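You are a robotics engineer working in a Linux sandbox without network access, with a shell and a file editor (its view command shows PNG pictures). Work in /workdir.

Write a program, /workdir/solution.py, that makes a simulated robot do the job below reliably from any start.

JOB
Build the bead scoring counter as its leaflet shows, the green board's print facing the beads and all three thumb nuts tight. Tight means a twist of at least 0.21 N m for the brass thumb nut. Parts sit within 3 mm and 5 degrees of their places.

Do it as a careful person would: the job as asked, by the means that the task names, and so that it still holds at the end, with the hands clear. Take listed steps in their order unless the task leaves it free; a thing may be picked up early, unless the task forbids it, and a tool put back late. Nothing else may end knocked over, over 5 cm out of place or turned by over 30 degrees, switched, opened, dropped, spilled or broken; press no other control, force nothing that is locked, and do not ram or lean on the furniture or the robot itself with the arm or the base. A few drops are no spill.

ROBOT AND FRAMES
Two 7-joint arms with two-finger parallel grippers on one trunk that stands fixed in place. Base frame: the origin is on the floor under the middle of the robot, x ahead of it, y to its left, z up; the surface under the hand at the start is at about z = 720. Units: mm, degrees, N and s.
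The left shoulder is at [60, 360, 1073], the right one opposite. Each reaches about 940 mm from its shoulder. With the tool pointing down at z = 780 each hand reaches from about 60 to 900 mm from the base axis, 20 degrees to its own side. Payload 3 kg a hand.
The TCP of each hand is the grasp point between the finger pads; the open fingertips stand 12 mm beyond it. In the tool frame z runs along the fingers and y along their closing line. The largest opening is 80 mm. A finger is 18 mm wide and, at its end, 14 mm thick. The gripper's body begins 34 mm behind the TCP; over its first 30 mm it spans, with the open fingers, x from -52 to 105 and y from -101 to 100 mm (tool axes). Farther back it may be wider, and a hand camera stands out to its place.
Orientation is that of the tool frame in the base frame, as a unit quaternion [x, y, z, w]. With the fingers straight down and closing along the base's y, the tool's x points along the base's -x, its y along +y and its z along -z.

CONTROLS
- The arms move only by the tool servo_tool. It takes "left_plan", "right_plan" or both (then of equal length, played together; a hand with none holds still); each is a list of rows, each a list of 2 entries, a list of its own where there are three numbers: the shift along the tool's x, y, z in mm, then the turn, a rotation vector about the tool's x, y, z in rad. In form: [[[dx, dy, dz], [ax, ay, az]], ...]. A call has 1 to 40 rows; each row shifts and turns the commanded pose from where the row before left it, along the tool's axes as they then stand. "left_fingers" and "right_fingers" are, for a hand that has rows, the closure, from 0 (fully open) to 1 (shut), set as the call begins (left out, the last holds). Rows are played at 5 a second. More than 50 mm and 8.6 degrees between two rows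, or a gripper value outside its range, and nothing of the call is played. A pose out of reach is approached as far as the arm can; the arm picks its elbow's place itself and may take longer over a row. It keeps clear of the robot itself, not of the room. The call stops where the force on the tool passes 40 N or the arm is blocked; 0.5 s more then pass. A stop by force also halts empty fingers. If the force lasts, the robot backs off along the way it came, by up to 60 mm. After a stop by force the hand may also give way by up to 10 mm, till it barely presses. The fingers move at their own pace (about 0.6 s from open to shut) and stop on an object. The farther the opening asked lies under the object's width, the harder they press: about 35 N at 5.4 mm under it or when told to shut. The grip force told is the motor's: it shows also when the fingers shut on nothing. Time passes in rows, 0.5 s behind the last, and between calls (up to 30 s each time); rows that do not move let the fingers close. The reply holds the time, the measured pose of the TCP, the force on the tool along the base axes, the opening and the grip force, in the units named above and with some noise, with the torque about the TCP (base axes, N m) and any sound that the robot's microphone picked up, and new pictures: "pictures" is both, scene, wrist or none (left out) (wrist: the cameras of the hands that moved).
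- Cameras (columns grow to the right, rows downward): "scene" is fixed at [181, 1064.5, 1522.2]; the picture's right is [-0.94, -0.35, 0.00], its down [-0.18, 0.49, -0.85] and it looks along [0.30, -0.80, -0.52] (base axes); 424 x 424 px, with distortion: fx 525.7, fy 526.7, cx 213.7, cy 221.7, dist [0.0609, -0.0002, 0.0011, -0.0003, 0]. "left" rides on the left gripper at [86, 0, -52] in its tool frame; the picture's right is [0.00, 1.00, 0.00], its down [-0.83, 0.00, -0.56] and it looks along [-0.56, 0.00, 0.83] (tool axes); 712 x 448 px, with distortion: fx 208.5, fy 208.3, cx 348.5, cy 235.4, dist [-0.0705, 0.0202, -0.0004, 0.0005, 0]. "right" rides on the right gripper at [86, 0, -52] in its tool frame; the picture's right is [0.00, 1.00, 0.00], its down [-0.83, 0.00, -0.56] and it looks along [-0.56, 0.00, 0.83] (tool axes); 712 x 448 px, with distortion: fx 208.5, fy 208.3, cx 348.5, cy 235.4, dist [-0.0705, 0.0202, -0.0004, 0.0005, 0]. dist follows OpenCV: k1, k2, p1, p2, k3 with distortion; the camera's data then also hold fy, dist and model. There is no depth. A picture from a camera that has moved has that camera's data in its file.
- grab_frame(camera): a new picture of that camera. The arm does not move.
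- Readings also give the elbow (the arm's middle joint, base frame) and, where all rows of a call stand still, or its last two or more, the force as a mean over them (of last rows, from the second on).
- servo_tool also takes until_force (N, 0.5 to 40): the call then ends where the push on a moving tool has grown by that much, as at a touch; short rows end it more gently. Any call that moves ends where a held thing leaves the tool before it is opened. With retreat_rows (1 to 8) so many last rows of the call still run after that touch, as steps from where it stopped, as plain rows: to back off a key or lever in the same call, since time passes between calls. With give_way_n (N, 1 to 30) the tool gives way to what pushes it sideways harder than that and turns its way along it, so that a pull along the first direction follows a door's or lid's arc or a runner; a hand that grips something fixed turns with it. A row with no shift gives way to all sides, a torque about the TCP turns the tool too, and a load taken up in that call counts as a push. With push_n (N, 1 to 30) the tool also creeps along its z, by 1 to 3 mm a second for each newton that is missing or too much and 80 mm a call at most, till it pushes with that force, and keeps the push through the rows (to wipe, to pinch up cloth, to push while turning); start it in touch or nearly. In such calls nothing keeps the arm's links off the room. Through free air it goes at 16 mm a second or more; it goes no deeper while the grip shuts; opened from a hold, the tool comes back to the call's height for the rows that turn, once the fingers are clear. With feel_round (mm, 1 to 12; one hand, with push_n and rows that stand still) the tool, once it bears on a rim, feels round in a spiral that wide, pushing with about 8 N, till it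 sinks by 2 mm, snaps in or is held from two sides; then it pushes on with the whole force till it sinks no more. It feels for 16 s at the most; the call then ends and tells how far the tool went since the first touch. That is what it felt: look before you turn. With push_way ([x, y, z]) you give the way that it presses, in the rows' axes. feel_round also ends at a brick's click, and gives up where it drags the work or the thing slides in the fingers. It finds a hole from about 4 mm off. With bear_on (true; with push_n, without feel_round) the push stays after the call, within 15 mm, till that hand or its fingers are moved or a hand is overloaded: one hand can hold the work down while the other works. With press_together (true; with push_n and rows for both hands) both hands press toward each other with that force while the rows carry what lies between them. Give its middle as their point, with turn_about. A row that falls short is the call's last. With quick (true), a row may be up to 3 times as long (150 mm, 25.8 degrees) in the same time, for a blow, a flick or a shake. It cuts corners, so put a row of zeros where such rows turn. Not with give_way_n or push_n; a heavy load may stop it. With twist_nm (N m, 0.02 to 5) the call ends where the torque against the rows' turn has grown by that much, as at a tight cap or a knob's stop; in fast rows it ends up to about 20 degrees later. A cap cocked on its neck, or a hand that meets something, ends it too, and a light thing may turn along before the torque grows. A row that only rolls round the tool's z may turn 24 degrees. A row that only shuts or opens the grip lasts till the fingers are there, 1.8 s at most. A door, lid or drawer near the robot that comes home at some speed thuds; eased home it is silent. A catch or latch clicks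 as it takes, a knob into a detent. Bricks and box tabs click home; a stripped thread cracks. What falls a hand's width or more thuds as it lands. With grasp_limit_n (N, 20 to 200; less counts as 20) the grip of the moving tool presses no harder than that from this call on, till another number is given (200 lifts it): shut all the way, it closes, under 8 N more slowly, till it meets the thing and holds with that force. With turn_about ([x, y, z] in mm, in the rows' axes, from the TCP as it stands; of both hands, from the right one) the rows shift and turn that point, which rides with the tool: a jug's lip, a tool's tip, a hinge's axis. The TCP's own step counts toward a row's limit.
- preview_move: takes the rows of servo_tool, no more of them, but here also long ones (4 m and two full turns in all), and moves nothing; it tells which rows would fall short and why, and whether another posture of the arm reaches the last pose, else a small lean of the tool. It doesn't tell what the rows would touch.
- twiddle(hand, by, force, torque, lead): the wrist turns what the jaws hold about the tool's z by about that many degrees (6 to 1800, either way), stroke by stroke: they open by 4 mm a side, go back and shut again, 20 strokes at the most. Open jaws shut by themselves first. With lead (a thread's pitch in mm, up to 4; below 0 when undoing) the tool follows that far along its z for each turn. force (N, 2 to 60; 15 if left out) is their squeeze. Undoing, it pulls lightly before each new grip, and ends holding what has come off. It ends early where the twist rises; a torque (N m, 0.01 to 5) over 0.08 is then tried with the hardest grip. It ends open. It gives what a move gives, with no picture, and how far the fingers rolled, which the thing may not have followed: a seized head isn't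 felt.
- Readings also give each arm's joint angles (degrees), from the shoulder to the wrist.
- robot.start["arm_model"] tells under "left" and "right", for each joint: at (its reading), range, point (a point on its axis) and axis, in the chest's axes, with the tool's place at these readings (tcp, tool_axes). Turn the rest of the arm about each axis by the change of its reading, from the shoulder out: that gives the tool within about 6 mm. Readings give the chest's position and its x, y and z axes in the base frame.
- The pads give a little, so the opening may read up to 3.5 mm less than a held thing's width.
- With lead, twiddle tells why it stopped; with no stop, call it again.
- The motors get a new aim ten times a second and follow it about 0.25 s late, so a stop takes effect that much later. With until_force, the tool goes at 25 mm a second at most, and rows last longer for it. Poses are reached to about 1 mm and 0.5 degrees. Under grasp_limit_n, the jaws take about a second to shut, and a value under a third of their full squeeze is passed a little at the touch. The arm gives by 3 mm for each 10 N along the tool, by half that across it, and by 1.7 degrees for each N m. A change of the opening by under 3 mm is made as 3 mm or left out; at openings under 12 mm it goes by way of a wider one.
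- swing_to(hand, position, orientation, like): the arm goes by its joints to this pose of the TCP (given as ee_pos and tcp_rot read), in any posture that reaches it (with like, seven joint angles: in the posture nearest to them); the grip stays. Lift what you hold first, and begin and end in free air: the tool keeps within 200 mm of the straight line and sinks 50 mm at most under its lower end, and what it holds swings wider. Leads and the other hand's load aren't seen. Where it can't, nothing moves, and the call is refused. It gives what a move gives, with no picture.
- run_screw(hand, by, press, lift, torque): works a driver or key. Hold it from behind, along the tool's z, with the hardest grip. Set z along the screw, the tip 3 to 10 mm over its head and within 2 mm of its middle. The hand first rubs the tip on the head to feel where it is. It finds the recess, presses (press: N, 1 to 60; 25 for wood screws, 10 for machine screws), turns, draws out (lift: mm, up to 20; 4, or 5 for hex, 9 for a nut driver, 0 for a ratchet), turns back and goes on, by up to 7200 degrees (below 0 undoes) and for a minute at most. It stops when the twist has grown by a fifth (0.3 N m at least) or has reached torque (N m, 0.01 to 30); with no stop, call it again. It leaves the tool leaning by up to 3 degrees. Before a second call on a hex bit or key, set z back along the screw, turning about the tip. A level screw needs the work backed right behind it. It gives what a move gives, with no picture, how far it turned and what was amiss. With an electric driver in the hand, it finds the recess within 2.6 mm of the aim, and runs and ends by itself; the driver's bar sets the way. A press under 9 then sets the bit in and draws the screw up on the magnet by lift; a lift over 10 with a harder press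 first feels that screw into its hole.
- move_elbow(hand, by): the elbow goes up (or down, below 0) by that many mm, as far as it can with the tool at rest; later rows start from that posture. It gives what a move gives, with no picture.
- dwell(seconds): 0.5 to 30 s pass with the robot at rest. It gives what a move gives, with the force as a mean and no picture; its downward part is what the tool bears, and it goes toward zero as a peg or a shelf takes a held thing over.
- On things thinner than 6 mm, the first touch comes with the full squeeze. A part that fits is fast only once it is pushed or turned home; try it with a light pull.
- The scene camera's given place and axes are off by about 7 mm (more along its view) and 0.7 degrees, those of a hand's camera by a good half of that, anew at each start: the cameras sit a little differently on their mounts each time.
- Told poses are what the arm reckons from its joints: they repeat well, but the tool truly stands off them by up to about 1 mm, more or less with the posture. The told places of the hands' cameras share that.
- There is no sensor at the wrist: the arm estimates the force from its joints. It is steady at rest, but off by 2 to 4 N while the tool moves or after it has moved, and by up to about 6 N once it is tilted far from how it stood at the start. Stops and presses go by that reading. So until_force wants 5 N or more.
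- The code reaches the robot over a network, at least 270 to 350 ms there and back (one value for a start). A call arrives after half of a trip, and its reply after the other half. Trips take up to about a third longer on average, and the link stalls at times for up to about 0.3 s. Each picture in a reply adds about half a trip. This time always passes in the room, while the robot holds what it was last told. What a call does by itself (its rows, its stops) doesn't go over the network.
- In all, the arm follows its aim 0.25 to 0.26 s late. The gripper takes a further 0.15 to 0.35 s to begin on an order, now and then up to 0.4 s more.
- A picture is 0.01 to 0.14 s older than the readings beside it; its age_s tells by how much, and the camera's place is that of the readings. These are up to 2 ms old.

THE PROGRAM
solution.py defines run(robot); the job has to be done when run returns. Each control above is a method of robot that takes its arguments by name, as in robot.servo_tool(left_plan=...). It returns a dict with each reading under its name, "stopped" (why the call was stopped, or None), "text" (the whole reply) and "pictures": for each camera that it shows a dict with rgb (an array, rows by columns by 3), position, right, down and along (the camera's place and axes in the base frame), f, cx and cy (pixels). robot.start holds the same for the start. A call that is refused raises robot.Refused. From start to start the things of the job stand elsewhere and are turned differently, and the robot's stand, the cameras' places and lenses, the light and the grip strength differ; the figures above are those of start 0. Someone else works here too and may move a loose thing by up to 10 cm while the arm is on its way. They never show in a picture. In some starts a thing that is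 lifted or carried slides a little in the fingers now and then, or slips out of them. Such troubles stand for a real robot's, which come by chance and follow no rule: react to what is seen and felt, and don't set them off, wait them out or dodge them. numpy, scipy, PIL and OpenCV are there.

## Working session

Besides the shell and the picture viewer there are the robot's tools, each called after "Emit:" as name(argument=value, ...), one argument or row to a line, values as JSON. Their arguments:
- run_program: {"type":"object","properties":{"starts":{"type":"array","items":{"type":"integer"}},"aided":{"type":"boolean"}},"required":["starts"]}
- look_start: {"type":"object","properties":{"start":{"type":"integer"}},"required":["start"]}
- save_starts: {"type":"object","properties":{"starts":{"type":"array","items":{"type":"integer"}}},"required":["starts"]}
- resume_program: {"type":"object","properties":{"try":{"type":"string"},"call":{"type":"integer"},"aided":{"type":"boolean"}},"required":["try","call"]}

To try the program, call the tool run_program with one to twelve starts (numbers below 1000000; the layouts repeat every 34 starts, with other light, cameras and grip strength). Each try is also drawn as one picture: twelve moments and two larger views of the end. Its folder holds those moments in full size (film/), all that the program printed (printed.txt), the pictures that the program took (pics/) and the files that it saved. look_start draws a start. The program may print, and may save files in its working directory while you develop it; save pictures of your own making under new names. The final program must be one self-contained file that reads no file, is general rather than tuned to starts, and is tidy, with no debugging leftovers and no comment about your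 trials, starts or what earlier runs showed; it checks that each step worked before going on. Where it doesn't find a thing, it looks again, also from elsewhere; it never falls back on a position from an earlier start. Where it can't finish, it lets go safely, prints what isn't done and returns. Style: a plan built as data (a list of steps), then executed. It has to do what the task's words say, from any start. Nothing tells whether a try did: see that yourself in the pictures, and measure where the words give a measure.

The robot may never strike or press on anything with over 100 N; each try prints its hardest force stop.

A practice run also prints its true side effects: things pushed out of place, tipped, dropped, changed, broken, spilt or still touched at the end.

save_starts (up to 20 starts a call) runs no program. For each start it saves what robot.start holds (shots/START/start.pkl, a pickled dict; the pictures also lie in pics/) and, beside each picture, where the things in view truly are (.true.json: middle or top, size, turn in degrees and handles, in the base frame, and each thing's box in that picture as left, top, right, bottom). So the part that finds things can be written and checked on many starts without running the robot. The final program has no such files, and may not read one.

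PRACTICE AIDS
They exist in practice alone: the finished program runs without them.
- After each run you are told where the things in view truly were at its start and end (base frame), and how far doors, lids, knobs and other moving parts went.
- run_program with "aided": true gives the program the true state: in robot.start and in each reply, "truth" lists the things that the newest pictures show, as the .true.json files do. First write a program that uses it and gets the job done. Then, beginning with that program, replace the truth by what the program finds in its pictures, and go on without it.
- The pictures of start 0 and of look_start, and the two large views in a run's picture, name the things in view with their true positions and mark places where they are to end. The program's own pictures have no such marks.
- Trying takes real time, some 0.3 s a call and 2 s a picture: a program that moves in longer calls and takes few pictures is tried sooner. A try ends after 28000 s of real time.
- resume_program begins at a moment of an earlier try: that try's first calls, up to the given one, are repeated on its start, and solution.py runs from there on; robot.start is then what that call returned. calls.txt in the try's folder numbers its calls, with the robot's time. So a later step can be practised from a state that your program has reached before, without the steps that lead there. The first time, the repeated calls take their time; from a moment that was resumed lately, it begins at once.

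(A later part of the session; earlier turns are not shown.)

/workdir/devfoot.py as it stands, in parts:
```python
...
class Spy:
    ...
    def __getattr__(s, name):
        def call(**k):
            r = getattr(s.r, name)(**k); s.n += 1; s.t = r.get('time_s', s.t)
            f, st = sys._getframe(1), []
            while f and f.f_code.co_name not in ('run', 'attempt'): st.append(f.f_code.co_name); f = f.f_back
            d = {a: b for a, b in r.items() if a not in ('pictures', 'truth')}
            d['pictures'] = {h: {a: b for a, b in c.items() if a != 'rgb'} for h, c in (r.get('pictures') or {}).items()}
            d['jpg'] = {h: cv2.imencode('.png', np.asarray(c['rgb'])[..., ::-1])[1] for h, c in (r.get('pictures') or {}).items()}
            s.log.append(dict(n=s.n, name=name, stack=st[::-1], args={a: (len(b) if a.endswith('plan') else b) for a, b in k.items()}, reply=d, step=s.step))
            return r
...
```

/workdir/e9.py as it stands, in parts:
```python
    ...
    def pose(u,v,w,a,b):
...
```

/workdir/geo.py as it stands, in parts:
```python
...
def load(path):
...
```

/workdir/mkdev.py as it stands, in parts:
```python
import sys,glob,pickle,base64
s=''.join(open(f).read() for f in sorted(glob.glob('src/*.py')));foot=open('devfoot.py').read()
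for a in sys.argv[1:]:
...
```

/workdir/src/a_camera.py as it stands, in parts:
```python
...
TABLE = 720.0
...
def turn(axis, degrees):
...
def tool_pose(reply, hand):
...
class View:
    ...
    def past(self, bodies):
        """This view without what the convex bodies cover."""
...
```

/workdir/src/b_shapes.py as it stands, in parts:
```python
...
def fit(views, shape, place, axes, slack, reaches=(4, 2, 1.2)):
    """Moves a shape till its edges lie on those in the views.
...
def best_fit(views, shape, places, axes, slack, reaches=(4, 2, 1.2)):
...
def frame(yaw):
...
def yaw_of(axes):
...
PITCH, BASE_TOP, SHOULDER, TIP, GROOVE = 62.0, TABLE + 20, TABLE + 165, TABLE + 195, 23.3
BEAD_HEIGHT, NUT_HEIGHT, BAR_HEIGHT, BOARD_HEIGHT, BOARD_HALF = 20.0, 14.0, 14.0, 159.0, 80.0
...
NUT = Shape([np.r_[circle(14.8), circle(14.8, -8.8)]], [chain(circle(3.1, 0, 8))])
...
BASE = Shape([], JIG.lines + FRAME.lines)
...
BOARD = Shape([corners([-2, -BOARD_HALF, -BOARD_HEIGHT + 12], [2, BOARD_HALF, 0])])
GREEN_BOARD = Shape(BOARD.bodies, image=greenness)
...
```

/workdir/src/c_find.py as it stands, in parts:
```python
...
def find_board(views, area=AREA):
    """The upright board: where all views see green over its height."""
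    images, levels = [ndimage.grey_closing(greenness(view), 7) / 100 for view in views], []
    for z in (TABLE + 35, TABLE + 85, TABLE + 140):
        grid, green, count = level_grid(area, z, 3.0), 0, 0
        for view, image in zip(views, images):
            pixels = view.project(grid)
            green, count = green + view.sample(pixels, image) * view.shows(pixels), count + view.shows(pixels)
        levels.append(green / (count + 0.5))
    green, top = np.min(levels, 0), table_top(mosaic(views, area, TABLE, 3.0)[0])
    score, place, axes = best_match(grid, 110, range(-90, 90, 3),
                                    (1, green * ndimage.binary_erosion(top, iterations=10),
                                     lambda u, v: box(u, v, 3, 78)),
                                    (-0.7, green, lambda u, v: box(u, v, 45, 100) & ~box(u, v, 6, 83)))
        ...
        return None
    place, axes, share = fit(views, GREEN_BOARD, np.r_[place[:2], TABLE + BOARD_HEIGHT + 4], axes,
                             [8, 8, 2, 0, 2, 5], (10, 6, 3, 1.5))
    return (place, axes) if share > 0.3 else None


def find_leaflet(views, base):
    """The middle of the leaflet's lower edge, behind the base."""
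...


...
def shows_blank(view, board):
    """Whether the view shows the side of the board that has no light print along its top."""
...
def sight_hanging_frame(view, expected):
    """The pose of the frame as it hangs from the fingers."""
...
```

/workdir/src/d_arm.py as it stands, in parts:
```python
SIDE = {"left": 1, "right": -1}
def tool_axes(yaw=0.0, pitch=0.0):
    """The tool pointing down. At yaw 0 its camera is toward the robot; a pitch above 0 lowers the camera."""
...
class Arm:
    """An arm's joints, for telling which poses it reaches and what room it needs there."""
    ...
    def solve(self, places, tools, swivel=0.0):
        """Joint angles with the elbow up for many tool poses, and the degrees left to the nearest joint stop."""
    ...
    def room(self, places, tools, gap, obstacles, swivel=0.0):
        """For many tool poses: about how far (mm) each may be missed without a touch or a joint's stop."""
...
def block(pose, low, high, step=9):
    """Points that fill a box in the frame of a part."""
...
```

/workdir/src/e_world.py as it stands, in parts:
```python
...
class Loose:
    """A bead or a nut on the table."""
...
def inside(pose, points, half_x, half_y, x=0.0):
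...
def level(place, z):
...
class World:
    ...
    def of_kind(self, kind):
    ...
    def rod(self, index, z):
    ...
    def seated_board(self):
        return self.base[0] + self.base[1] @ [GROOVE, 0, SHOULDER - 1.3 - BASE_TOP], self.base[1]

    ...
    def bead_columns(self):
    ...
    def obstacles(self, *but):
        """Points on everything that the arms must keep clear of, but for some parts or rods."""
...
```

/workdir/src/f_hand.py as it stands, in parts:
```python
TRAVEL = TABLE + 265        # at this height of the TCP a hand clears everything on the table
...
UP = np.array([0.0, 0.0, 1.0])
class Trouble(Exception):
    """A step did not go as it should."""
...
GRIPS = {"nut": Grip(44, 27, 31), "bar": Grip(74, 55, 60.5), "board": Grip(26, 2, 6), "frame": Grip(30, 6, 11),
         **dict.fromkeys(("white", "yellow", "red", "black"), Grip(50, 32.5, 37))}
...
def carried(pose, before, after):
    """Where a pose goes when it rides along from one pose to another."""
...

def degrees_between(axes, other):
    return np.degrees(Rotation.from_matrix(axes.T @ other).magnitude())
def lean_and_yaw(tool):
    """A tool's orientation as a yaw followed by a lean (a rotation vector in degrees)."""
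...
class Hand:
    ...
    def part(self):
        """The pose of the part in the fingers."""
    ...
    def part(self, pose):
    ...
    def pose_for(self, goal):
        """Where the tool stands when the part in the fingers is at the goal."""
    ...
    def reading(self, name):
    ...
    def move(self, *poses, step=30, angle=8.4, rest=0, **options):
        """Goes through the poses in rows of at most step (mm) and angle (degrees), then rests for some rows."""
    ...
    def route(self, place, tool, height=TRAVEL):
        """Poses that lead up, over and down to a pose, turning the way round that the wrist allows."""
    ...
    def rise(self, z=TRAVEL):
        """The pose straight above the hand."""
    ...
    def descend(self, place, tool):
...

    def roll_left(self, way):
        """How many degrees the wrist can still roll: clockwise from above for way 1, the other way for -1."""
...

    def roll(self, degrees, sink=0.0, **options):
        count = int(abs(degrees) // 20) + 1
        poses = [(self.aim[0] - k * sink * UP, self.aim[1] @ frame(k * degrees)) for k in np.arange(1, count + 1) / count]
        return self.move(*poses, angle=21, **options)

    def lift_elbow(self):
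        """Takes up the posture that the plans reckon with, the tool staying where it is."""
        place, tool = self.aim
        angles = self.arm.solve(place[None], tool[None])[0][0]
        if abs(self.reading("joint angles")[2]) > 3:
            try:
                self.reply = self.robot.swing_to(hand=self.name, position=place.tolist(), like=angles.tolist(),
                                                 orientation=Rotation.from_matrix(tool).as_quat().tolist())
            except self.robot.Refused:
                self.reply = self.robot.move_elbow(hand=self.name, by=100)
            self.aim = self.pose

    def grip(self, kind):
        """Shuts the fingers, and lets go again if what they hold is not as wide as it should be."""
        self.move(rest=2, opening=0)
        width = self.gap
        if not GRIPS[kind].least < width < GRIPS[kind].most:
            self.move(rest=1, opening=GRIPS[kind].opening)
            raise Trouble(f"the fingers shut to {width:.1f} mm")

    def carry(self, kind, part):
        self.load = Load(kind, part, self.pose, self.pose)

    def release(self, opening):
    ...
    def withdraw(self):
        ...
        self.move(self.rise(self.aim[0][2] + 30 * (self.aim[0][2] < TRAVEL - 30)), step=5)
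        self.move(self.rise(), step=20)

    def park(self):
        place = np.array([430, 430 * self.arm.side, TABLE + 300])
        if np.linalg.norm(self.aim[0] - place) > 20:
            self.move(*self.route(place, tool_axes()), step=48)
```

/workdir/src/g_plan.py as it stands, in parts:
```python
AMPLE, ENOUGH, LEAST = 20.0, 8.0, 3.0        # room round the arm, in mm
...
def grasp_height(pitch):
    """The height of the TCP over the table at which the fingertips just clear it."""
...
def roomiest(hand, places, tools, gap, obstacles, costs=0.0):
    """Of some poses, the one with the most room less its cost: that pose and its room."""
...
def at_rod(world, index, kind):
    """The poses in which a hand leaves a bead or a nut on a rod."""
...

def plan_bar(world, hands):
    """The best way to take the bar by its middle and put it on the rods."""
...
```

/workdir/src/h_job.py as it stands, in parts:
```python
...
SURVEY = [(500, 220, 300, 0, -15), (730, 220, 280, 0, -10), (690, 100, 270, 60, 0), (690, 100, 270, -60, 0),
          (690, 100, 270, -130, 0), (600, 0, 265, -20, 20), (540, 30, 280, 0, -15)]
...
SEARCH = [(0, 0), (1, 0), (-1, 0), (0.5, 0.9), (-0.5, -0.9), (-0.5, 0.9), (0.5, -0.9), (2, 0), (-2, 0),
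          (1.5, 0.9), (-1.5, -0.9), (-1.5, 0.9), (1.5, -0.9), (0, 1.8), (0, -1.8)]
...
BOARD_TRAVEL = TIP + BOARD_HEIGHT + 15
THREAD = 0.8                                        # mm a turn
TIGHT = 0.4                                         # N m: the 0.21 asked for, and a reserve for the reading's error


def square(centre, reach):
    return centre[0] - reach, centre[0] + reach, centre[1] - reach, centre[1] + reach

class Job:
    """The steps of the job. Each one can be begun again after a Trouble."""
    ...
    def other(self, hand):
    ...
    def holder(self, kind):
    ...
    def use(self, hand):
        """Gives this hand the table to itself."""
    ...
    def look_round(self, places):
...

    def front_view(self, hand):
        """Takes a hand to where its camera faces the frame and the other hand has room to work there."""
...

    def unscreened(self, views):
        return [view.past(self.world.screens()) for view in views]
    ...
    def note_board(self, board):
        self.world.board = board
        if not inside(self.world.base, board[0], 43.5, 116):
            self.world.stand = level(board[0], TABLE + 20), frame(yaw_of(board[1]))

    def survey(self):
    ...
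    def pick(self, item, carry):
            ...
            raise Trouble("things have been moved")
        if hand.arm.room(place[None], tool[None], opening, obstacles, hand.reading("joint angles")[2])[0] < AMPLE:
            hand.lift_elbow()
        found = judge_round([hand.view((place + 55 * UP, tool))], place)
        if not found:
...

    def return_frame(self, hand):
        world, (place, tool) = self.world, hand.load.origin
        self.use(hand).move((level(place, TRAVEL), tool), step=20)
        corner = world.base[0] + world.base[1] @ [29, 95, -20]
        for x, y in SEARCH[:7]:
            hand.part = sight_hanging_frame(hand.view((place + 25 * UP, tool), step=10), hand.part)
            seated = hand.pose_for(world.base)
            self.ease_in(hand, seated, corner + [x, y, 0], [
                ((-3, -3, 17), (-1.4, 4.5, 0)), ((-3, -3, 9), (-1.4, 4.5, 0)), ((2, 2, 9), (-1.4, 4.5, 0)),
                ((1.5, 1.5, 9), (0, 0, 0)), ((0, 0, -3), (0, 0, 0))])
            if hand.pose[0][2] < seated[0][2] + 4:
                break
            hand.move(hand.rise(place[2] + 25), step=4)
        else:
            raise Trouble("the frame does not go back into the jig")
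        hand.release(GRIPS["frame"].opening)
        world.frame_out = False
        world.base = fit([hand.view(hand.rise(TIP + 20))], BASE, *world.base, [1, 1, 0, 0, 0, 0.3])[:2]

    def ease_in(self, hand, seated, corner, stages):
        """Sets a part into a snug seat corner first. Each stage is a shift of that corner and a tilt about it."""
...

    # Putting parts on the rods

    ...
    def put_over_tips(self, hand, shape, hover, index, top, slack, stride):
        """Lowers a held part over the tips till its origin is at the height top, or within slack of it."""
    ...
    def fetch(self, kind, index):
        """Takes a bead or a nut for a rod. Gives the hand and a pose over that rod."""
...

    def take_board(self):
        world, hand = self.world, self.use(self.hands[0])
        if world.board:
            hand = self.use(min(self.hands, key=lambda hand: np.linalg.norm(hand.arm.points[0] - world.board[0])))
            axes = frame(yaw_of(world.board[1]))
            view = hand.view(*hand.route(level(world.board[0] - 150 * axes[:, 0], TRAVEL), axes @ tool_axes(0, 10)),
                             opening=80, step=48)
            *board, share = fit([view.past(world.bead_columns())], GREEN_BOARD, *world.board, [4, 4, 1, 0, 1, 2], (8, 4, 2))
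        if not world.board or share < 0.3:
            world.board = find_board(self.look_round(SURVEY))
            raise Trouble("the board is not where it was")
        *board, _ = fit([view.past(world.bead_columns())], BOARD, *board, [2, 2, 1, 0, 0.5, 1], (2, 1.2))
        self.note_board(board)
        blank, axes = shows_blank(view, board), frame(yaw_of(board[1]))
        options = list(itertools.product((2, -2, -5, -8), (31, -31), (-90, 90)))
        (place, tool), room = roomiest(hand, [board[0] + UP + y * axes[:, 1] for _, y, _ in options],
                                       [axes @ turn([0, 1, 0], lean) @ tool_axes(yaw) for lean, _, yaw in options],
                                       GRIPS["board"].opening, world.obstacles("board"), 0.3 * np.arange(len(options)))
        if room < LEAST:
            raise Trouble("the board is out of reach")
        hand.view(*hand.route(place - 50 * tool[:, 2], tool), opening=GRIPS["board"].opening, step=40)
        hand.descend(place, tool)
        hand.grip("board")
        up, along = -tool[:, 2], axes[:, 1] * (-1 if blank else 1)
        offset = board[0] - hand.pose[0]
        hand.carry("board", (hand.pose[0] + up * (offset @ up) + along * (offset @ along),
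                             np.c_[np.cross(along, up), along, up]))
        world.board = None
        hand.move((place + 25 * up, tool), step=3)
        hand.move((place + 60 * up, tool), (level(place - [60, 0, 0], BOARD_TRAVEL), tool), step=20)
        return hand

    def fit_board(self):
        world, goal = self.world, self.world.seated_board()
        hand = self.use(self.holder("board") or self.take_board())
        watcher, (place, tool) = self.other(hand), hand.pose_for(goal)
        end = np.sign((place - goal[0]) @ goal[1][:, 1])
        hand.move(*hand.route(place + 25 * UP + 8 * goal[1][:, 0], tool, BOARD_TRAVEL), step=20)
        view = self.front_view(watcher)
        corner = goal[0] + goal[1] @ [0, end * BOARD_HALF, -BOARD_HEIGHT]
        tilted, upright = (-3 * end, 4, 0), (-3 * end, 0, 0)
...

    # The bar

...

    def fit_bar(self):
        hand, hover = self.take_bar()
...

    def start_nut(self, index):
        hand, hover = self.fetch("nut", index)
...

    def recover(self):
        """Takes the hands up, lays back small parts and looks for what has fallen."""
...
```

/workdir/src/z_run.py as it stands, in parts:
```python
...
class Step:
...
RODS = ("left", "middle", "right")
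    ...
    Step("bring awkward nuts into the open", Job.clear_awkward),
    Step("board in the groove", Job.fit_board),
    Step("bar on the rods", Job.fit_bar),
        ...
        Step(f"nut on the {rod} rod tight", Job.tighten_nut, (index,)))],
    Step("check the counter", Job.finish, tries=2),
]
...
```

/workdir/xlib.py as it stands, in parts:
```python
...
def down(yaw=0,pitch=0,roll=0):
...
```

```bash
cd /workdir && cp -r src src_018 && python - <<'E'
import re
def sub(f,a,b):
    s=open(f).read(); assert s.count(a)==1,(f,a,s.count(a)); open(f,'w').write(s.replace(a,b))
def between(f,a,b,new):
    s=open(f).read(); i=s.index(a); j=s.index(b,i); open(f,'w').write(s[:i]+new+s[j:])
H='src/f_hand.py';J='src/h_job.py';Z='src/z_run.py'
between(H,'    def roll(self','    def carry(','''    def roll(self, degrees, sink=0.0, **options):
        count = int(abs(degrees) // 23) + 1
        poses = [(self.aim[0] - k * sink * UP, self.aim[1] @ frame(k * degrees)) for k in np.arange(1, count + 1) / count]
        return self.move(*poses, angle=24, **options)

    def lift_elbow(self, slack=3):
        """Takes up the posture that the plans reckon with, where the upper arm is over slack degrees from it."""
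        place, tool = self.aim
        angles = self.arm.solve(place[None], tool[None])[0][0]
        off = np.abs(angles - self.reading("joint angles"))
        if off[2] > slack or off[4] > 60:
            try:
                self.reply = self.robot.swing_to(hand=self.name, position=place.tolist(), like=angles.tolist(),
                                                 orientation=Rotation.from_matrix(tool).as_quat().tolist())
            except self.robot.Refused:
                self.reply = self.robot.move_elbow(hand=self.name, by=100)
            self.aim = self.pose

    def grip(self, kind, force=200):
        """Shuts the fingers, and lets go again if what they hold is not as wide as it should be."""
        self.move(rest=2, opening=0, grasp_limit_n=force)
        width = self.gap
        if not GRIPS[kind].least < width < GRIPS[kind].most:
            self.move(rest=1, opening=GRIPS[kind].opening)
            raise Trouble(f"the fingers shut to {width:.1f} mm")

''')
sub(H,'''        self.move(self.rise(), step=20)

''','''        self.move(self.rise(), step=20)
        if not self.load:
            self.lift_elbow(DRIFT)

''')
sub(H,'''            self.move(*self.route(place, tool_axes()), step=48)
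''','''            self.move(*self.route(place, tool_axes()), step=48)
            self.lift_elbow(DRIFT)
''')
sub(H,'STILL = ','DRIFT = 18                  # degrees that an upper arm may wander round its axis\nSTILL = ')
sub(J,'''        if hand.arm.room(place[None], tool[None], opening, obstacles, hand.reading("joint angles")[2])[0] < AMPLE:
            hand.lift_elbow()
''','''        room = hand.arm.room(place[None], tool[None], opening, obstacles, hand.reading("joint angles")[2])[0]
        hand.lift_elbow(3 if room < AMPLE else DRIFT)
''')
between(J,'THREAD = ','def square','''THREAD = 0.8                                        # mm a turn
TWIST = 0.4                                         # N m: the 0.21 asked for, and a reserve for the reading's error
NUT_SQUEEZE = 33                                    # N: with this grip the fingers slip round a nut at about 0.55 N m


''')
between(J,'    def front_view','    def unscreened','''    def front_pose(self, hand):
        """Where a hand's camera faces the frame and the other hand has room to work there."""
        axes = self.world.base[1] @ frame(-35 * hand.arm.side)
        return level(self.world.base[0], TABLE + 215) - 245 * axes[:, 0], axes @ tool_axes(0, 12)

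    def front_view(self, hand):
        return hand.view(*hand.route(*self.front_pose(hand)), opening=80, step=40)

''')
sub(J,'''        self.world.board = board
        if not inside(self.world.base, board[0], 43.5, 116):
            self.world.stand = level(board[0], TABLE + 20), frame(yaw_of(board[1]))
''','''        self.world.board = level(board[0], BOARD_TOP), board[1]
        if not inside(self.world.base, board[0], 43.5, 116):
            self.world.stand = level(board[0], TABLE + 20), frame(yaw_of(board[1]))
''')
sub('src/b_shapes.py','HOLES = ','BOARD_TOP = TABLE + 163.5           # in its stand as in the groove\nHOLES = ')
sub('src/c_find.py','''np.r_[place[:2], TABLE + BOARD_HEIGHT + 4], axes,
                             [8, 8, 2, 0, 2, 5], (10, 6, 3, 1.5))''','''level(place, BOARD_TOP), axes, [8, 8, 2, 0, 2, 5], (10, 6, 3, 1.5))''')
sub('src/e_world.py','SHOULDER - 1.3 - BASE_TOP','BOARD_TOP - BASE_TOP')
between(J,'    def ease_in','    # Putting parts','''    def eased(self, seated, corner, shift, tilt):
        """The tool's pose for a part whose corner is shifted from its seat, and which is tilted about that corner."""
        axes = self.world.base[1]
        return carried(seated, (corner, np.eye(3)), (corner + axes @ shift, turn(axes @ tilt, 1)))

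    def ease_in(self, hand, seated, corner, stages):
        """Sets a part into a snug seat corner first. Each stage is a shift of that corner and a tilt about it."""
        for stage in stages:
            hand.move(self.eased(seated, corner, *stage), step=1.5, angle=0.7, until_force=10)

''')
between(J,'    def take_board','    # The bar','''    def take_board(self):
        world = self.world
        world.board = world.board or find_board(self.look_round(SURVEY))
        if not world.board:
            raise Trouble("the board is not to be seen")
        hand = self.use(min(self.hands, key=lambda hand: np.linalg.norm(hand.arm.points[0] - world.board[0])))
        axes = frame(yaw_of(world.board[1]))
        view = hand.view(*hand.route(level(world.board[0] - 150 * axes[:, 0], TRAVEL), axes @ tool_axes(0, 10)),
                         opening=80, step=48).past(world.bead_columns())
        *board, share = fit_board(view, world.board, [4, 4, 0.3, 0, 1, 2])
        if share < 0.3:
            world.board = None
            raise Trouble("the board is not where it was")
        self.note_board(board)
        board, blank, axes = world.board, shows_blank(view, board), frame(yaw_of(board[1]))
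        options = list(itertools.product((2, -2, -5, -8), (31, -31), (-90, 90)))
        (place, tool), room = roomiest(hand, [board[0] + UP + y * axes[:, 1] for _, y, _ in options],
                                       [axes @ turn([0, 1, 0], lean) @ tool_axes(yaw) for lean, _, yaw in options],
                                       GRIPS["board"].opening, world.obstacles("board"), 0.3 * np.arange(len(options)))
        if room < LEAST:
            raise Trouble("the board is out of reach")
        hand.lift_elbow(DRIFT)
        hand.move(*hand.route(place - 50 * tool[:, 2], tool), opening=GRIPS["board"].opening, step=40)
        hand.descend(place, tool)
        hand.grip("board")
        up, along = -tool[:, 2], axes[:, 1] * (-1 if blank else 1)
        offset = board[0] - hand.pose[0]
        hand.carry("board", (hand.pose[0] + up * (offset @ up) + along * (offset @ along),
                             np.c_[np.cross(along, up), along, up]))
        world.board = None
        hand.move((place + 25 * up, tool), step=3)
        return hand

    def place_board(self):
        world, goal = self.world, self.world.seated_board()
        hand = self.use(self.holder("board") or self.take_board())
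        watcher, (place, tool) = self.other(hand), hand.pose_for(goal)
        behind = (block(hand.part, [0, -BOARD_HALF, 0], [0, BOARD_HALF, 0]) - goal[0]) @ goal[1][:, 0]
        free = behind.min() > -3 and degrees_between(hand.part[1], goal[1]) < 40
        hand.move(*hand.route(place + 30 * UP + 10 * goal[1][:, 0], tool, TIP + 25 if free else BOARD_TRAVEL), step=15)
        view = self.front_view(watcher)
        for offset in (0, -1.5, 1.5, 0, -3, 3):
            hand.part = self.sight_board(view, hand.part, 0.3)
            if self.seat_board(hand, offset) and self.sight_board(watcher.view(), hand.part, 0.3)[0][2] < BOARD_TOP + 4:
                break
            hand.move(hand.rise(place[2] + 30), step=4)
            view = watcher.view()
        else:
            raise Trouble("the board does not go into the groove")
        hand.release(20)
        hand.move(hand.rise(), step=15)
        world.board = self.sight_board(watcher.view(), goal, 2)
        watcher.park()
        if world.board[0][2] > BOARD_TOP + 4:
            raise Trouble("the board is not down in its groove")
        world.board_in = True

    def seat_board(self, hand, offset):
        """Feels for the groove with a corner of the board, then swings the rest in. Tells whether it went down."""
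        goal = self.world.seated_board()
        seated = hand.pose_for(goal)
        end = np.sign((seated[0] - goal[0]) @ goal[1][:, 1])
        corner = goal[0] + goal[1] @ [offset, end * BOARD_HALF, BASE_TOP - BOARD_TOP]
        seated = seated[0] + (BASE_TOP - BOARD_TOP + BOARD_HEIGHT) * UP, seated[1]
        inward, leaning, upright = -28 * end, (-10 * end, 4, 0), (-10 * end, 0, 0)

        def lower(x, depth, tilt):
            """Gives how far the corner stays above that depth."""
            place, tool = self.eased(seated, corner, (x, inward, -depth), tilt)
            hand.move((place, tool), step=0.8, until_force=7)
            return hand.pose[0][2] - place[2]

        hand.move(*[self.eased(seated, corner, (x, inward, z), leaning) for x, z in ((3, 9), (-2.5, 4))], step=4, angle=2)
        above = lower(-2.5, 6, leaning)
        if above > 1.5:
            corner, seated = corner + (above - 6) * UP, (seated[0] + (above - 6) * UP, seated[1])
            self.ease_in(hand, seated, corner, [((-2.5, inward, -1), leaning), ((6, inward, -1), leaning),
                                                ((1.5, inward, -1.5), upright)])
            if lower(0.5, 6, upright) > 2.5:
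                return False
        self.ease_in(hand, seated, corner, [((0, inward, -5), upright), ((0, 2 * end, -4), (-3 * end, 0, 0)),
                                            ((0, 2 * end, -4), (0, 0, 0)), ((0, 0, -19), (0, -1.7, 0))])
        return hand.part[0][2] < BOARD_TOP + 5

    def sight_board(self, view, expected, lean):
        """The pose of the board over the frame, where it may lean by so many degrees."""
        *board, share = fit_board(view.past(self.world.bead_columns()), expected, [lean, 5, 3, 3, lean / 2, 0])
        if share < 0.25:
            raise Trouble("the board is not to be seen at the frame")
        return board

''')
sub('src/c_find.py','def find_leaflet','''def fit_board(view, expected, slack):
    """The board near where it is expected: by its edges, from there and from where its green lies."""
    green = fit([view], GREEN_BOARD, *expected, slack, (12, 8, 4, 2))[:2]
    return max((fit([view], BOARD, *start, slack) for start in (expected, green)), key=lambda result: result[2])


def find_leaflet''')
sub(J,'def fit_bar(self)','def place_bar(self)')
between(J,'    def start_nut','    def recover','''    def place_nut(self, index):
        if not self.world.nuts_on[index]:
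            hand, hover = self.fetch("nut", index)
            self.put_over_tips(hand, NUT, hover, index, TIP + 2, 6, 0.9)
            hand.load, self.world.nuts_on[index] = None, True
            self.screw(hand)
            hand.release(40)
        self.tighten_nut(index)

    def screw(self, hand):
        """Turns the nut as far as the wrist goes. Tells whether it has shown signs of holding back."""
        gap, degrees = hand.gap, hand.roll_left(1)
        return hand.roll(degrees, THREAD * degrees / 360, twist_nm=TWIST) or abs(hand.gap - gap) > 0.35

    def tighten_nut(self, index):
        world = self.world
        put = at_rod(world, index, "nut")
        hand = self.use(max(self.hands, key=lambda hand: min(put(hand, 0)[1], ENOUGH)))
        (place, tool), low, holding_back = put(hand, 0)[0], SHOULDER + BAR_HEIGHT + grasp_height(0), False
        top = self.sight_nut(hand, index, (level(place, TIP + 40), tool))
        hand.descend(level(top, low), tool)
        for _ in range(18):
            if hand.gap > 35 or hand.roll_left(1) < 100:
                if hand.gap < 35:
                    hand.release(40)
                hand.roll(-hand.roll_left(-1), hand.aim[0][2] - low)
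                hand.grip("nut", NUT_SQUEEZE)
            if holding_back and self.holds_fast(hand):
                hand.release(40)
                hand.move(hand.rise(TIP + 40), step=10)
                self.sight_nut(hand, index, (level(place, TIP + 40), tool))
                return
            holding_back = self.screw(hand)
        raise Trouble("the nut does not draw tight")

    def sight_nut(self, hand, index, pose):
        """The middle of the top of the nut on a rod."""
        for shift in ([0, 0, 0], [-20, 0, 25]):
            view = hand.view(*hand.route(pose[0] + shift, pose[1], TIP + 40), opening=40, step=20)
            top, _, share = best_fit([view], NUT, [self.world.rod(index, TIP + z) for z in (-2, 1, 4)], np.eye(3),
                                     [1.5, 1.5, 1.5, 0, 0, 0])
            if share > 0.35:
                return top
        self.world.nuts_on[index] = False
        raise Trouble("the nut is not on the rod")

    def holds_fast(self, hand):
        """Turns on in steps. A tight nut stays behind, and its knurls work the fingers open and shut again."""
        worked = 0
        for step in range(8):
            gap = hand.gap
            hand.roll(12)
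            worked += abs(hand.gap - gap) * (abs(hand.gap - gap) > 0.15)
            if worked > 2 or (step >= 3 and worked < 0.5):
                break
        return worked > 2

    # The end, and what follows a Trouble

    def finish(self):
        spare = {hand: hand.arm.solve(*(part[None] for part in self.front_pose(hand)))[1][0] for hand in self.hands}
        hand = self.use(max(spare, key=spare.get))
        self.front_view(hand)
        hand.park()

''')
between(Z,'    Step("board in','    Step("check the','''    Step("board in the groove", Job.place_board, tries=3),
    Step("bar on the rods", Job.place_bar, tries=4),
    *[Step(f"nut tight on the {rod} rod", Job.place_nut, (index,), 4) for index, rod in enumerate(RODS)],
''')
sub('devfoot.py',"cv2.imencode('.png', np.asarray(c['rgb'])[..., ::-1])[1]","cv2.imencode('.jpg', np.asarray(c['rgb'])[..., ::-1], [cv2.IMWRITE_JPEG_QUALITY, 96, cv2.IMWRITE_JPEG_SAMPLING_FACTOR, cv2.IMWRITE_JPEG_SAMPLING_FACTOR_444])[1]")
sub('devfoot.py',"reply=d, step=s.step)","reply=d, step=s.step, real=time.time(), cpu=time.process_time())")
E
python -c "import cv2;print(cv2.__version__,cv2.IMWRITE_JPEG_SAMPLING_FACTOR_444)"; grep -n "def level\|def block" src/*.py; cat mont.py; cat e9.py | head -60
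```

```text
4.12.0 1118481
src/a_camera.py:147:def level_grid(area, z, step):
src/d_arm.py:114:def block(pose, low, high, step=9):
src/e_world.py:15:def level(place, z):
import sys,cv2,numpy as np
def mont(ims,cols,out,scale=1):
    ims=[cv2.resize(i,None,fx=scale,fy=scale,interpolation=cv2.INTER_CUBIC) if scale!=1 else i for i in ims]
    h=max(i.shape[0] for i in ims);w=max(i.shape[1] for i in ims)
    rows=(len(ims)+cols-1)//cols
    M=np.zeros((rows*h,cols*w,3),np.uint8)
    for k,i in enumerate(ims):
        if i.ndim==2: i=cv2.cvtColor(i,cv2.COLOR_GRAY2BGR)
        M[k//cols*h:k//cols*h+i.shape[0],k%cols*w:k%cols*w+i.shape[1]]=i
    cv2.imwrite(out,M)
def rotv(ax,a): return Rot.from_rotvec(np.radians(a)*np.array(ax,float)).as_matrix()
def run(robot):
    x=X(robot); h='right'
    x.go('left',([560,260,900],down(-60,0)),([590,200,800],down(-55,15)),fingers=0)
    x.go(h,([770.3,-232,1000],down(91.4)),([770.3,-232,920],down(91.4)),fingers=.6)
    x.go(h,([770.3,-232,884],down(91.4)),step=10);x.pic(h)
    x.still(h,fingers=1,grasp_limit_n=200);x.pic(h)
    x.go(h,([770.3,-232,920],down(91.4)),step=10)
    x.go(h,([740,-232,1000],down(91.4)),([700,12,1000],down(90.2)),([676,12,930],down(90.2)))
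    # corner on the camera side (tool +x = base -y)
    c=np.array([80,0,160.])
    def pose(u,v,w,a,b):
        R=rotv([0,1,0],b)@rotv([1,0,0],a)@down(90.2)
        return np.array([674+u,11.7-80+v,740+w])-R@c,R
    x.go(h,pose(-2,8,5,3,4),step=10);x.pic(h);x.pic('left')
    x.go(h,pose(-2,8,5,3,4))
    x.free=False
    x.go(h,pose(-2,8,-1,3,4),step=1);x.pic('left')
    for u in (-1,0,1,2,3): x.go(h,pose(u,8,-1.5,3,4),step=1)
    x.pic('left');x.pic(h)
    x.go(h,pose(1,8,-3,3,0),step=1,ang=.5,until_force=8)
    x.pic('left')
    x.go(h,pose(0,-2,-3,3,0),step=1,ang=.5,until_force=8)
    x.go(h,pose(0,-2,-3,0,0),step=1,ang=.3,until_force=8)
    x.pic('left')
    x.go(h,pose(0,0,-17,0,0),step=1,ang=.3,until_force=8)
    x.pic('left');x.pic(h)
```

```bash
cd /workdir && cat > ed.py <<'E'
def sub(f,a,b):
    s=open(f).read(); assert s.count(a)==1,(f,a,s.count(a)); open(f,'w').write(s.replace(a,b))
def between(f,a,b,new):
    s=open(f).read(); i=s.index(a); j=s.index(b,i); open(f,'w').write(s[:i]+new+s[j:])
A,B,C,D,E,H,G,J,Z=['src/'+n+'.py' for n in 'a_camera b_shapes c_find d_arm e_world f_hand g_plan h_job z_run'.split()]
E
python - <<'EOF'
from ed import *
between(J,'    def return_frame','    # Putting parts','''    def return_frame(self, hand):
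        world, (place, tool) = self.world, hand.load.origin
        self.use(hand).move((level(place, TRAVEL), tool), step=20)
        for x, y in SEARCH[:7]:
            hand.part = sight_hanging_frame(hand.view((place + 25 * UP, tool), step=10), hand.part)
            hand.ease_in((world.base[0] + [x, y, 0], world.base[1]), (29, 95, -20), [
                ((-3, -3, 17), (-1.4, 4.5, 0)), ((-3, -3, 9), (-1.4, 4.5, 0)), ((2, 2, 9), (-1.4, 4.5, 0)),
                ((1.5, 1.5, 9), (0, 0, 0)), ((0, 0, -3), (0, 0, 0))])
            if hand.part[0][2] < BASE_TOP + 4:
                break
            hand.move(hand.rise(place[2] + 25), step=4)
        else:
            raise Trouble("the frame does not go back into the jig")
        hand.release(GRIPS["frame"].opening)
        world.frame_out = False
        world.base = fit([hand.view(hand.rise(TIP + 20))], BASE, *world.base, [1, 1, 0, 0, 0, 0.3])[:2]

''')
between(J,'    def seat_board','    def sight_board','''    def seat_board(self, hand, offset):
        """Feels for the groove with a corner of the board, then swings the rest in. Tells whether it went down."""
        place, axes = self.world.seated_board()
        end = np.sign((hand.pose[0] - hand.part[0]) @ axes[:, 1])
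        rim, corner = level(place + offset * axes[:, 0], BASE_TOP + BOARD_HEIGHT), (0, end * BOARD_HALF, -BOARD_HEIGHT)
        inward, leaning, upright = -28 * end, (-10 * end, 4, 0), (-10 * end, 0, 0)

        def tool_at(x, z, tilt):
            return hand.pose_for(eased((rim, axes), corner, (x, inward, z), tilt))

        def lower(x, tilt):
            """Gives the height over the rim at which the corner comes to rest."""
            hand.move(tool_at(x, -6, tilt), step=0.8, until_force=7)
            return hand.pose[0][2] - tool_at(x, 0, tilt)[0][2]

        hand.move(tool_at(3, 9, leaning), tool_at(-2.5, 4, leaning), step=4, angle=2)
        touch = lower(-2.5, leaning)
        if touch > -4:
            rim = rim + touch * UP
            hand.ease_in((rim, axes), corner, [((-2.5, inward, -1), leaning), ((6, inward, -1), leaning),
                                               ((1.5, inward, -1.5), upright)])
            if lower(0.5, upright) > -3.5:
                return False
        hand.ease_in((rim, axes), corner, [((0, inward, -5), upright), ((0, 2 * end, -4), (-3 * end, 0, 0)),
                                           ((0, 2 * end, -4), (0, 0, 0)), ((0, 0, -19), (0, -1.7, 0))])
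        return hand.part[0][2] < BOARD_TOP + 5

''')
sub(J,'behind.min() > -3','behind.min() > 5')
sub(J,'''                hand.move(hand.rise(TIP + 40), step=10)
                self.sight_nut(hand, index, (level(place, TIP + 40), tool))
''','''                hand.view(hand.rise(TIP + 40), step=10)
''')
sub(H,'def degrees_between','''def eased(seat, corner, shift, tilt):
    """The pose of a part whose corner is shifted from its seat, and which is tilted about that corner."""
    axes = seat[1] @ turn(tilt, 1)
    return seat[0] + seat[1] @ np.add(corner, shift) - axes @ corner, axes


def degrees_between''')
sub(H,'    def roll_left','''    def ease_in(self, seat, corner, stages):
        """Sets the part into a snug seat corner first. Each stage is a shift of that corner and a tilt about it."""
        for stage in stages:
            self.move(self.pose_for(eased(seat, corner, *stage)), step=1.5, angle=0.7, until_force=10)

    def roll_left''')
EOF
cat > fake.py <<'E'
# a kinematic stand-in, for catching slips of the pen before a real run
from dev import *
S=pickle.load(open('shots/0/start.pkl','rb'));F=pickle.load(open('found.pkl','rb'))
class Refused(Exception): pass
class Fake:
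    Refused=Refused
    def __init__(s): s.start=S; s.r={k:v for k,v in S.items() if k!='pictures'}; s.r['stopped']=None; s.arms={h:Arm(S,h) for h in SIDE}; s.n=0;s.w=28.2;s.verbose=True;s.t=0
    def servo_tool(s,pictures='none',**k):
        r=s.r=dict(s.r);s.n+=1
        for h in SIDE:
            if h+'_plan' in k:
                p,R=tool_pose(r,h)
                for d,a in k[h+'_plan']:
                    assert np.linalg.norm(d)<50.01 and (np.degrees(np.linalg.norm(a))<8.6 or np.linalg.norm(a[:2])<1e-6 and np.degrees(abs(a[2]))<24.01),(d,a)
                    p=p+R@d;R=R@Rotation.from_rotvec(a).as_matrix()
                s.t+=.2*len(k[h+'_plan'])+.9
                r[h+'_ee_pos']=p;r[h+'_tcp_rot']=Rotation.from_matrix(R).as_quat();a,sp=s.arms[h].solve(p[None],R[None]);r[h+'_joint angles']=a[0]
                if h+'_fingers' in k: r[h+'_finger_gap']=80*(1-k[h+'_fingers']) or s.w
                c=dict(S['pictures'][h]);p0,R0=tool_pose(S,h)
                c['position']=p+R@R0.T@(c['position']-p0)
                for n in('right','down','along'): c[n]=R@R0.T@c[n]
                r['pictures']={h:c}
                if s.verbose: print(s.n,sys._getframe(3).f_code.co_name,h[0],len(k[h+'_plan']),p,lean_and_yaw(R)[0],round(lean_and_yaw(R)[1]),a[0].round(),sp.round())
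        return r
def mk(s):
    rb=Fake();job=Job(rb);vars(job.world).update(F[s]);job.world.loose=[Loose(i.kind,i.place) if hasattr(i,'kind') else i for i in job.world.loose];job.note_board(job.world.board);return rb,job
E
cat > t24.py <<'E'
from fake import *
fit_board=lambda v,e,s:(*e,1.)
import dev,fake
dev.fit_board=fit_board;dev.shows_blank=lambda *a:False
rb,job=mk(5);rb.w=3.4;job.world.stacks=[5,5,5]
job.place_board();print(rb.t)
dev.best_fit=lambda v,sh,pl,ax,sl:(pl[1],ax,1.);rb.w=28.2;job.world.bar_on=True;job.world.nuts_on=[True]*3;rb.t=0
try: job.place_nut(0)
except Trouble as e: print(e)
job.finish()
E
python t24.py 2>&1 | cut -c1-150 | (head -42; echo; tail -8)
```

```text
1 park l 7 [ 430.  430. 1020.] [0. 0. 0.] 0 [-11. -27.  -0. 154.   0.  53. -11.] [20.]
2 view r 8 [ 552.9  -327.22  985.  ] [ -0.05 -10.     0.  ] 0 [  4.  -6.  -0. 143.  -1.  33.   5.] [31.]
3 take_board r 15 [ 704.79 -296.94  934.47] [0.01 2.   0.  ] -90 [  6.  27.   0. 102.   0.  54.  96.] [13.]
4 descend r 11 [ 703.05 -296.94  884.5 ] [0.01 2.   0.  ] -90 [  6.  31.   0. 103.   0.  48.  96.] [13.]
5 grip r 2 [ 703.05 -296.94  884.5 ] [0.01 2.   0.  ] -90 [  6.  31.   0. 103.   0.  48.  96.] [13.]
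6 take_board r 9 [ 703.92 -296.94  909.48] [0.01 2.   0.  ] -90 [  6.  28.   0. 103.   0.  51.  96.] [13.]
7 place_board r 23 [632.99 -57.03 914.5 ] [0. 0. 0.] -90 [ 28.  27.   0. 104.   0.  48. 118.] [-9.]
8 view l 23 [399.01  52.51 935.  ] [-6.88 -9.83  0.  ] -35 [ 42.  -6.   0. 153.  -4.  21.  11.] [21.]
9 seat_board r 8 [631.89 -56.52 909.68] [-10.   4.   0.] -90 [ 30.  32.   0.  96.  -8.  61. 124.] [-15.]
10 lower r 13 [631.89 -56.52 899.68] [-10.   4.   0.] -90 [ 30.  33.   0.  96.  -8.  60. 124.] [-15.]
11 ease_in r 7 [622.99 -56.5  901.08] [-10.   0.   0.] -90 [ 30.  30.   0. 102. -11.  54. 127.] [-18.]
12 ease_in r 10 [622.99 -46.59 898.34] [-3.  0.  0.] -90 [ 30.  29.   0. 104.  -3.  48. 122.] [-13.]
13 ease_in r 6 [622.99 -55.03 896.  ] [0. 0. 0.] -90 [ 28.  28.   0. 107.   0.  45. 118.] [-9.]
14 ease_in r 11 [618.25 -57.03 880.93] [-0.  -1.7  0. ] -90 [ 29.  28.   0. 109.  -1.  41. 119.] [-10.]
15 view l 2 [399.01  52.51 935.  ] [-6.88 -9.83  0.  ] -35 [ 42.  -6.   0. 153.  -4.  21.  11.] [21.]
16 release r 2 [618.25 -57.03 880.93] [-0.  -1.7  0. ] -90 [ 29.  28.   0. 109.  -1.  41. 119.] [-10.]
17 place_board r 7 [618.25 -57.03 985.  ] [-0.  -1.7  0. ] -90 [ 29.  19.   0. 106.  -1.  53. 119.] [-10.]
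18 view l 2 [399.01  52.51 935.  ] [-6.88 -9.83  0.  ] -35 [ 42.  -6.   0. 153.  -4.  21.  11.] [21.]
19 park l 11 [ 430.  430. 1020.] [0. 0. 0.] 0 [-11. -27.  -0. 154.   0.  53. -11.] [20.]
52.499999999999986
20 view r 15 [599.69 -26.03 955.  ] [0. 0. 0.] 0 [ 32.  22.   0. 106.   0.  52.  32.] [68.]
21 descend r 9 [599.69 -26.03 913.  ] [0. 0. 0.] 0 [ 32.  25.   0. 108.   0.  47.  32.] [66.]
22 roll r 10 [599.69 -26.03 913.  ] [0. 0. 0.] -131 [  32.   25.    0.  108.    0.   47. -197.] [2.]
23 grip r 2 [599.69 -26.03 913.  ] [0. 0. 0.] -131 [  32.   25.    0.  108.    0.   47. -197.] [2.]
24 roll r 14 [599.69 -26.03 912.32] [0. 0. 0.] -75 [ 32.  25.   0. 108.   0.  47. 107.] [2.]
25 release r 2 [599.69 -26.03 912.32] [0. 0. 0.] -75 [ 32.  25.   0. 108.   0.  47. 107.] [2.]
26 roll r 14 [599.69 -26.03 913.  ] [0. 0. 0.] -131 [  32.   25.    0.  108.    0.   47. -197.] [2.]
27 grip r 2 [599.69 -26.03 913.  ] [0. 0. 0.] -131 [  32.   25.    0.  108.    0.   47. -197.] [2.]
28 roll r 14 [599.69 -26.03 912.32] [0. 0. 0.] -75 [ 32.  25.   0. 108.   0.  47. 107.] [2.]
29 release r 2 [599.69 -26.03 912.32] [0. 0. 0.] -75 [ 32.  25.   0. 108.   0.  47. 107.] [2.]
30 roll r 14 [599.69 -26.03 913.  ] [0. 0. 0.] -131 [  32.   25.    0.  108.    0.   47. -197.] [2.]
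31 grip r 2 [599.69 -26.03 913.  ] [0. 0. 0.] -131 [  32.   25.    0.  108.    0.   47. -197.] [2.]
32 roll r 14 [599.69 -26.03 912.32] [0. 0. 0.] -75 [ 32.  25.   0. 108.   0.  47. 107.] [2.]
33 release r 2 [599.69 -26.03 912.32] [0. 0. 0.] -75 [ 32.  25.   0. 108.   0.  47. 107.] [2.]
34 roll r 14 [599.69 -26.03 913.  ] [0. 0. 0.] -131 [  32.   25.    0.  108.    0.   47. -197.] [2.]
35 grip r 2 [599.69 -26.03 913.  ] [0. 0. 0.] -131 [  32.   25.    0.  108.    0.   47. -197.] [2.]
36 roll r 14 [599.69 -26.03 912.32] [0. 0. 0.] -75 [ 32.  25.   0. 108.   0.  47. 107.] [2.]
37 release r 2 [599.69 -26.03 912.32] [0. 0. 0.] -75 [ 32.  25.   0. 108.   0.  47. 107.] [2.]
38 roll r 14 [599.69 -26.03 913.  ] [0. 0. 0.] -131 [  32.   25.    0.  108.    0.   47. -197.] [2.]
39 grip r 2 [599.69 -26.03 913.  ] [0. 0. 0.] -131 [  32.   25.    0.  108.    0.   47. -197.] [2.]
40 roll r 14 [599.69 -26.03 912.32] [0. 0. 0.] -75 [ 32.  25.   0. 108.   0.  47. 107.] [2.]
41 release r 2 [599.69 -26.03 912.32] [0. 0. 0.] -75 [ 32.  25.   0. 108.   0.  47. 107.] [2.]

89 release r 2 [599.69 -26.03 912.32] [0. 0. 0.] -75 [ 32.  25.   0. 108.   0.  47. 107.] [2.]
90 roll r 14 [599.69 -26.03 913.  ] [0. 0. 0.] -131 [  32.   25.    0.  108.    0.   47. -197.] [2.]
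91 grip r 2 [599.69 -26.03 913.  ] [0. 0. 0.] -131 [  32.   25.    0.  108.    0.   47. -197.] [2.]
92 roll r 14 [599.69 -26.03 912.32] [0. 0. 0.] -75 [ 32.  25.   0. 108.   0.  47. 107.] [2.]
the nut does not draw tight
93 park r 13 [ 430. -430. 1020.] [0. 0. 0.] 0 [-11. -27.  -0. 154.  -0.  53. -11.] [20.]
94 view l 23 [399.01  52.51 935.  ] [-6.88 -9.83  0.  ] -35 [ 42.  -6.   0. 153.  -4.  21.  11.] [21.]
95 park l 11 [ 430.  430. 1020.] [0. 0. 0.] 0 [-11. -27.  -0. 154.   0.  53. -11.] [20.]
```

```bash
cd /workdir && python - <<'EOF'
from ed import *
between(J,'        options = list(itertools.product((2, -2','        if room < LEAST:\n            raise Trouble("the board is out','''        (place, tool), room = plan_board(world, hand, blank)
''')
sub(G,'def plan_bar','''def plan_board(world, hand, reverse):
    """The best pose in which to take the board by its top, so that the fingers come between two rods, and its room."""
    place, axes, seat = world.board[0] + UP, frame(yaw_of(world.board[1])), world.seated_board()
    options = list(itertools.product((2, -2, -5, -8), (PITCH / 2, -PITCH / 2), (90, -90)))
    spare = hand.arm.solve(np.tile(seat[0], (len(options), 1)),
                           np.array([seat[1] @ tool_axes(yaw + 180 * reverse) for _, _, yaw in options]))[1]
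    return roomiest(hand, [place + y * axes[:, 1] for _, y, _ in options],
                    [axes @ turn([0, 1, 0], lean) @ tool_axes(yaw) for lean, _, yaw in options], GRIPS["board"].opening,
                    world.obstacles("board"), 0.3 * np.arange(len(options)) + 2 * np.maximum(25 - spare, 0))


def plan_bar''')
sub('fake.py',"if s.verbose:","if s.verbose or sp[0]<1.5:")
EOF
cat > t24.py <<'E'
from fake import *
import dev,fake
dev.fit_board=lambda v,e,s:(*e,1.);dev.shows_blank=lambda *a:False
dev.fit=lambda v,sh,p,a,*k:(p,a,1.)
dev.best_fit=lambda v,sh,pl,ax,sl:(pl[1],ax,1.)
dev.table_tone=lambda rgb:rgb
Job.note_rounds=lambda *a:None
for s in F:
    rb,job=mk(s);rb.verbose=False;rb.w=3.4;job.world.stacks=[5,5,5];job.world.loose=job.world.of_kind('nut')
    print('start',s,job.world.base[0].round(),job.world.board[0].round(),round(yaw_of(job.world.board[1])),plan_board(job.world,job.hands[1],False)[1].round())
    try:
        job.place_board();rb.w=57.9;job.place_bar();job.finish()
    except Trouble as e: print('   ',e)
E
python t24.py 2>&1 | cut -c1-150
```

```text
start 0 [650.  12. 740.] [ 772. -233.  884.] 2 20.0
start 1 [ 600. -138.  740.] [ 765. -368.  884.] 12 20.0
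start 2 [600. -38. 740.] [ 757. -280.  884.] -3 20.0
start 3 [600. -87. 740.] [ 770. -314.  884.] 11 20.0
start 5 [600. -88. 740.] [ 703. -328.  884.] 0 20.0
start 7 [700.  12. 740.] [ 861. -217.  884.] 17 20.0
9 seat_board r 8 [731.7   43.87 909.68] [-10.   4.   0.] 90 [ 33.  76.  -0.  20.  -6.  94. -57.] [-1.]
10 lower r 13 [731.7   43.87 899.68] [-10.   4.   0.] 90 [ 33.  76.  -0.  20.  -6.  93. -57.] [-1.]
start 8 [600.  12. 740.] [ 735. -219.  884.] 10 20.0
start 12 [600.  12. 740.] [ 781. -141.  884.] 4 20.0
start 13 [600.  12. 740.] [ 748. -181.  884.] 14 20.0
start 16 [700. -39. 740.] [ 844. -251.  884.] -12 20.0
start 19 [ 650. -138.  740.] [ 792. -358.  884.] 18 20.0
start 24 [650. -38. 740.] [ 824. -283.  884.] 6 20.0
```

```bash
cd /workdir && python - <<'EOF'
from ed import *
sub(G,'(PITCH / 2, -PITCH / 2)','hand.arm.side * np.array([PITCH, -PITCH]) / 2')
EOF
python t24.py 2>&1 | cut -c1-150; python mkdev.py "skip=tuple(range(2,18))"
```

```text
start 0 [650.  12. 740.] [ 772. -233.  884.] 2 20.0
start 1 [ 600. -138.  740.] [ 765. -368.  884.] 12 20.0
start 2 [600. -38. 740.] [ 757. -280.  884.] -3 20.0
start 3 [600. -87. 740.] [ 770. -314.  884.] 11 20.0
start 5 [600. -88. 740.] [ 703. -328.  884.] 0 20.0
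start 7 [700.  12. 740.] [ 861. -217.  884.] 17 20.0
9 seat_board r 8 [731.7   43.87 909.68] [-10.   4.   0.] 90 [ 33.  76.  -0.  20.  -6.  94. -57.] [-1.]
10 lower r 13 [731.7   43.87 899.68] [-10.   4.   0.] 90 [ 33.  76.  -0.  20.  -6.  93. -57.] [-1.]
start 8 [600.  12. 740.] [ 735. -219.  884.] 10 20.0
start 12 [600.  12. 740.] [ 781. -141.  884.] 4 20.0
start 13 [600.  12. 740.] [ 748. -181.  884.] 14 20.0
start 16 [700. -39. 740.] [ 844. -251.  884.] -12 20.0
start 19 [ 650. -138.  740.] [ 792. -358.  884.] 18 20.0
start 24 [650. -38. 740.] [ 824. -283.  884.] 6 20.0
```

```bash
cd /workdir && python - <<'EOF'
from ed import *
between(G,'    options = list(itertools.product((2, -2','    spare = ','''    own = hand.arm.side * PITCH / 2
    options = [(lean, y, yaw) for leans in ((2, -2), (-5, -8)) for y in (own, -own) for lean in leans for yaw in (90, -90)]
''')
EOF
python t24.py 2>&1 | cut -c1-150; python mkdev.py "skip=tuple(range(2,18))"
```

```text
start 0 [650.  12. 740.] [ 772. -233.  884.] 2 20.0
start 1 [ 600. -138.  740.] [ 765. -368.  884.] 12 20.0
start 2 [600. -38. 740.] [ 757. -280.  884.] -3 20.0
start 3 [600. -87. 740.] [ 770. -314.  884.] 11 20.0
start 5 [600. -88. 740.] [ 703. -328.  884.] 0 20.0
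start 7 [700.  12. 740.] [ 861. -217.  884.] 17 20.0
9 seat_board r 8 [731.7   43.87 909.68] [-10.   4.   0.] 90 [ 33.  76.  -0.  20.  -6.  94. -57.] [-1.]
10 lower r 13 [731.7   43.87 899.68] [-10.   4.   0.] 90 [ 33.  76.  -0.  20.  -6.  93. -57.] [-1.]
start 8 [600.  12. 740.] [ 735. -219.  884.] 10 20.0
start 12 [600.  12. 740.] [ 781. -141.  884.] 4 20.0
start 13 [600.  12. 740.] [ 748. -181.  884.] 14 20.0
start 16 [700. -39. 740.] [ 844. -251.  884.] -12 20.0
start 19 [ 650. -138.  740.] [ 792. -358.  884.] 18 20.0
start 24 [650. -38. 740.] [ 824. -283.  884.] 6 20.0
```

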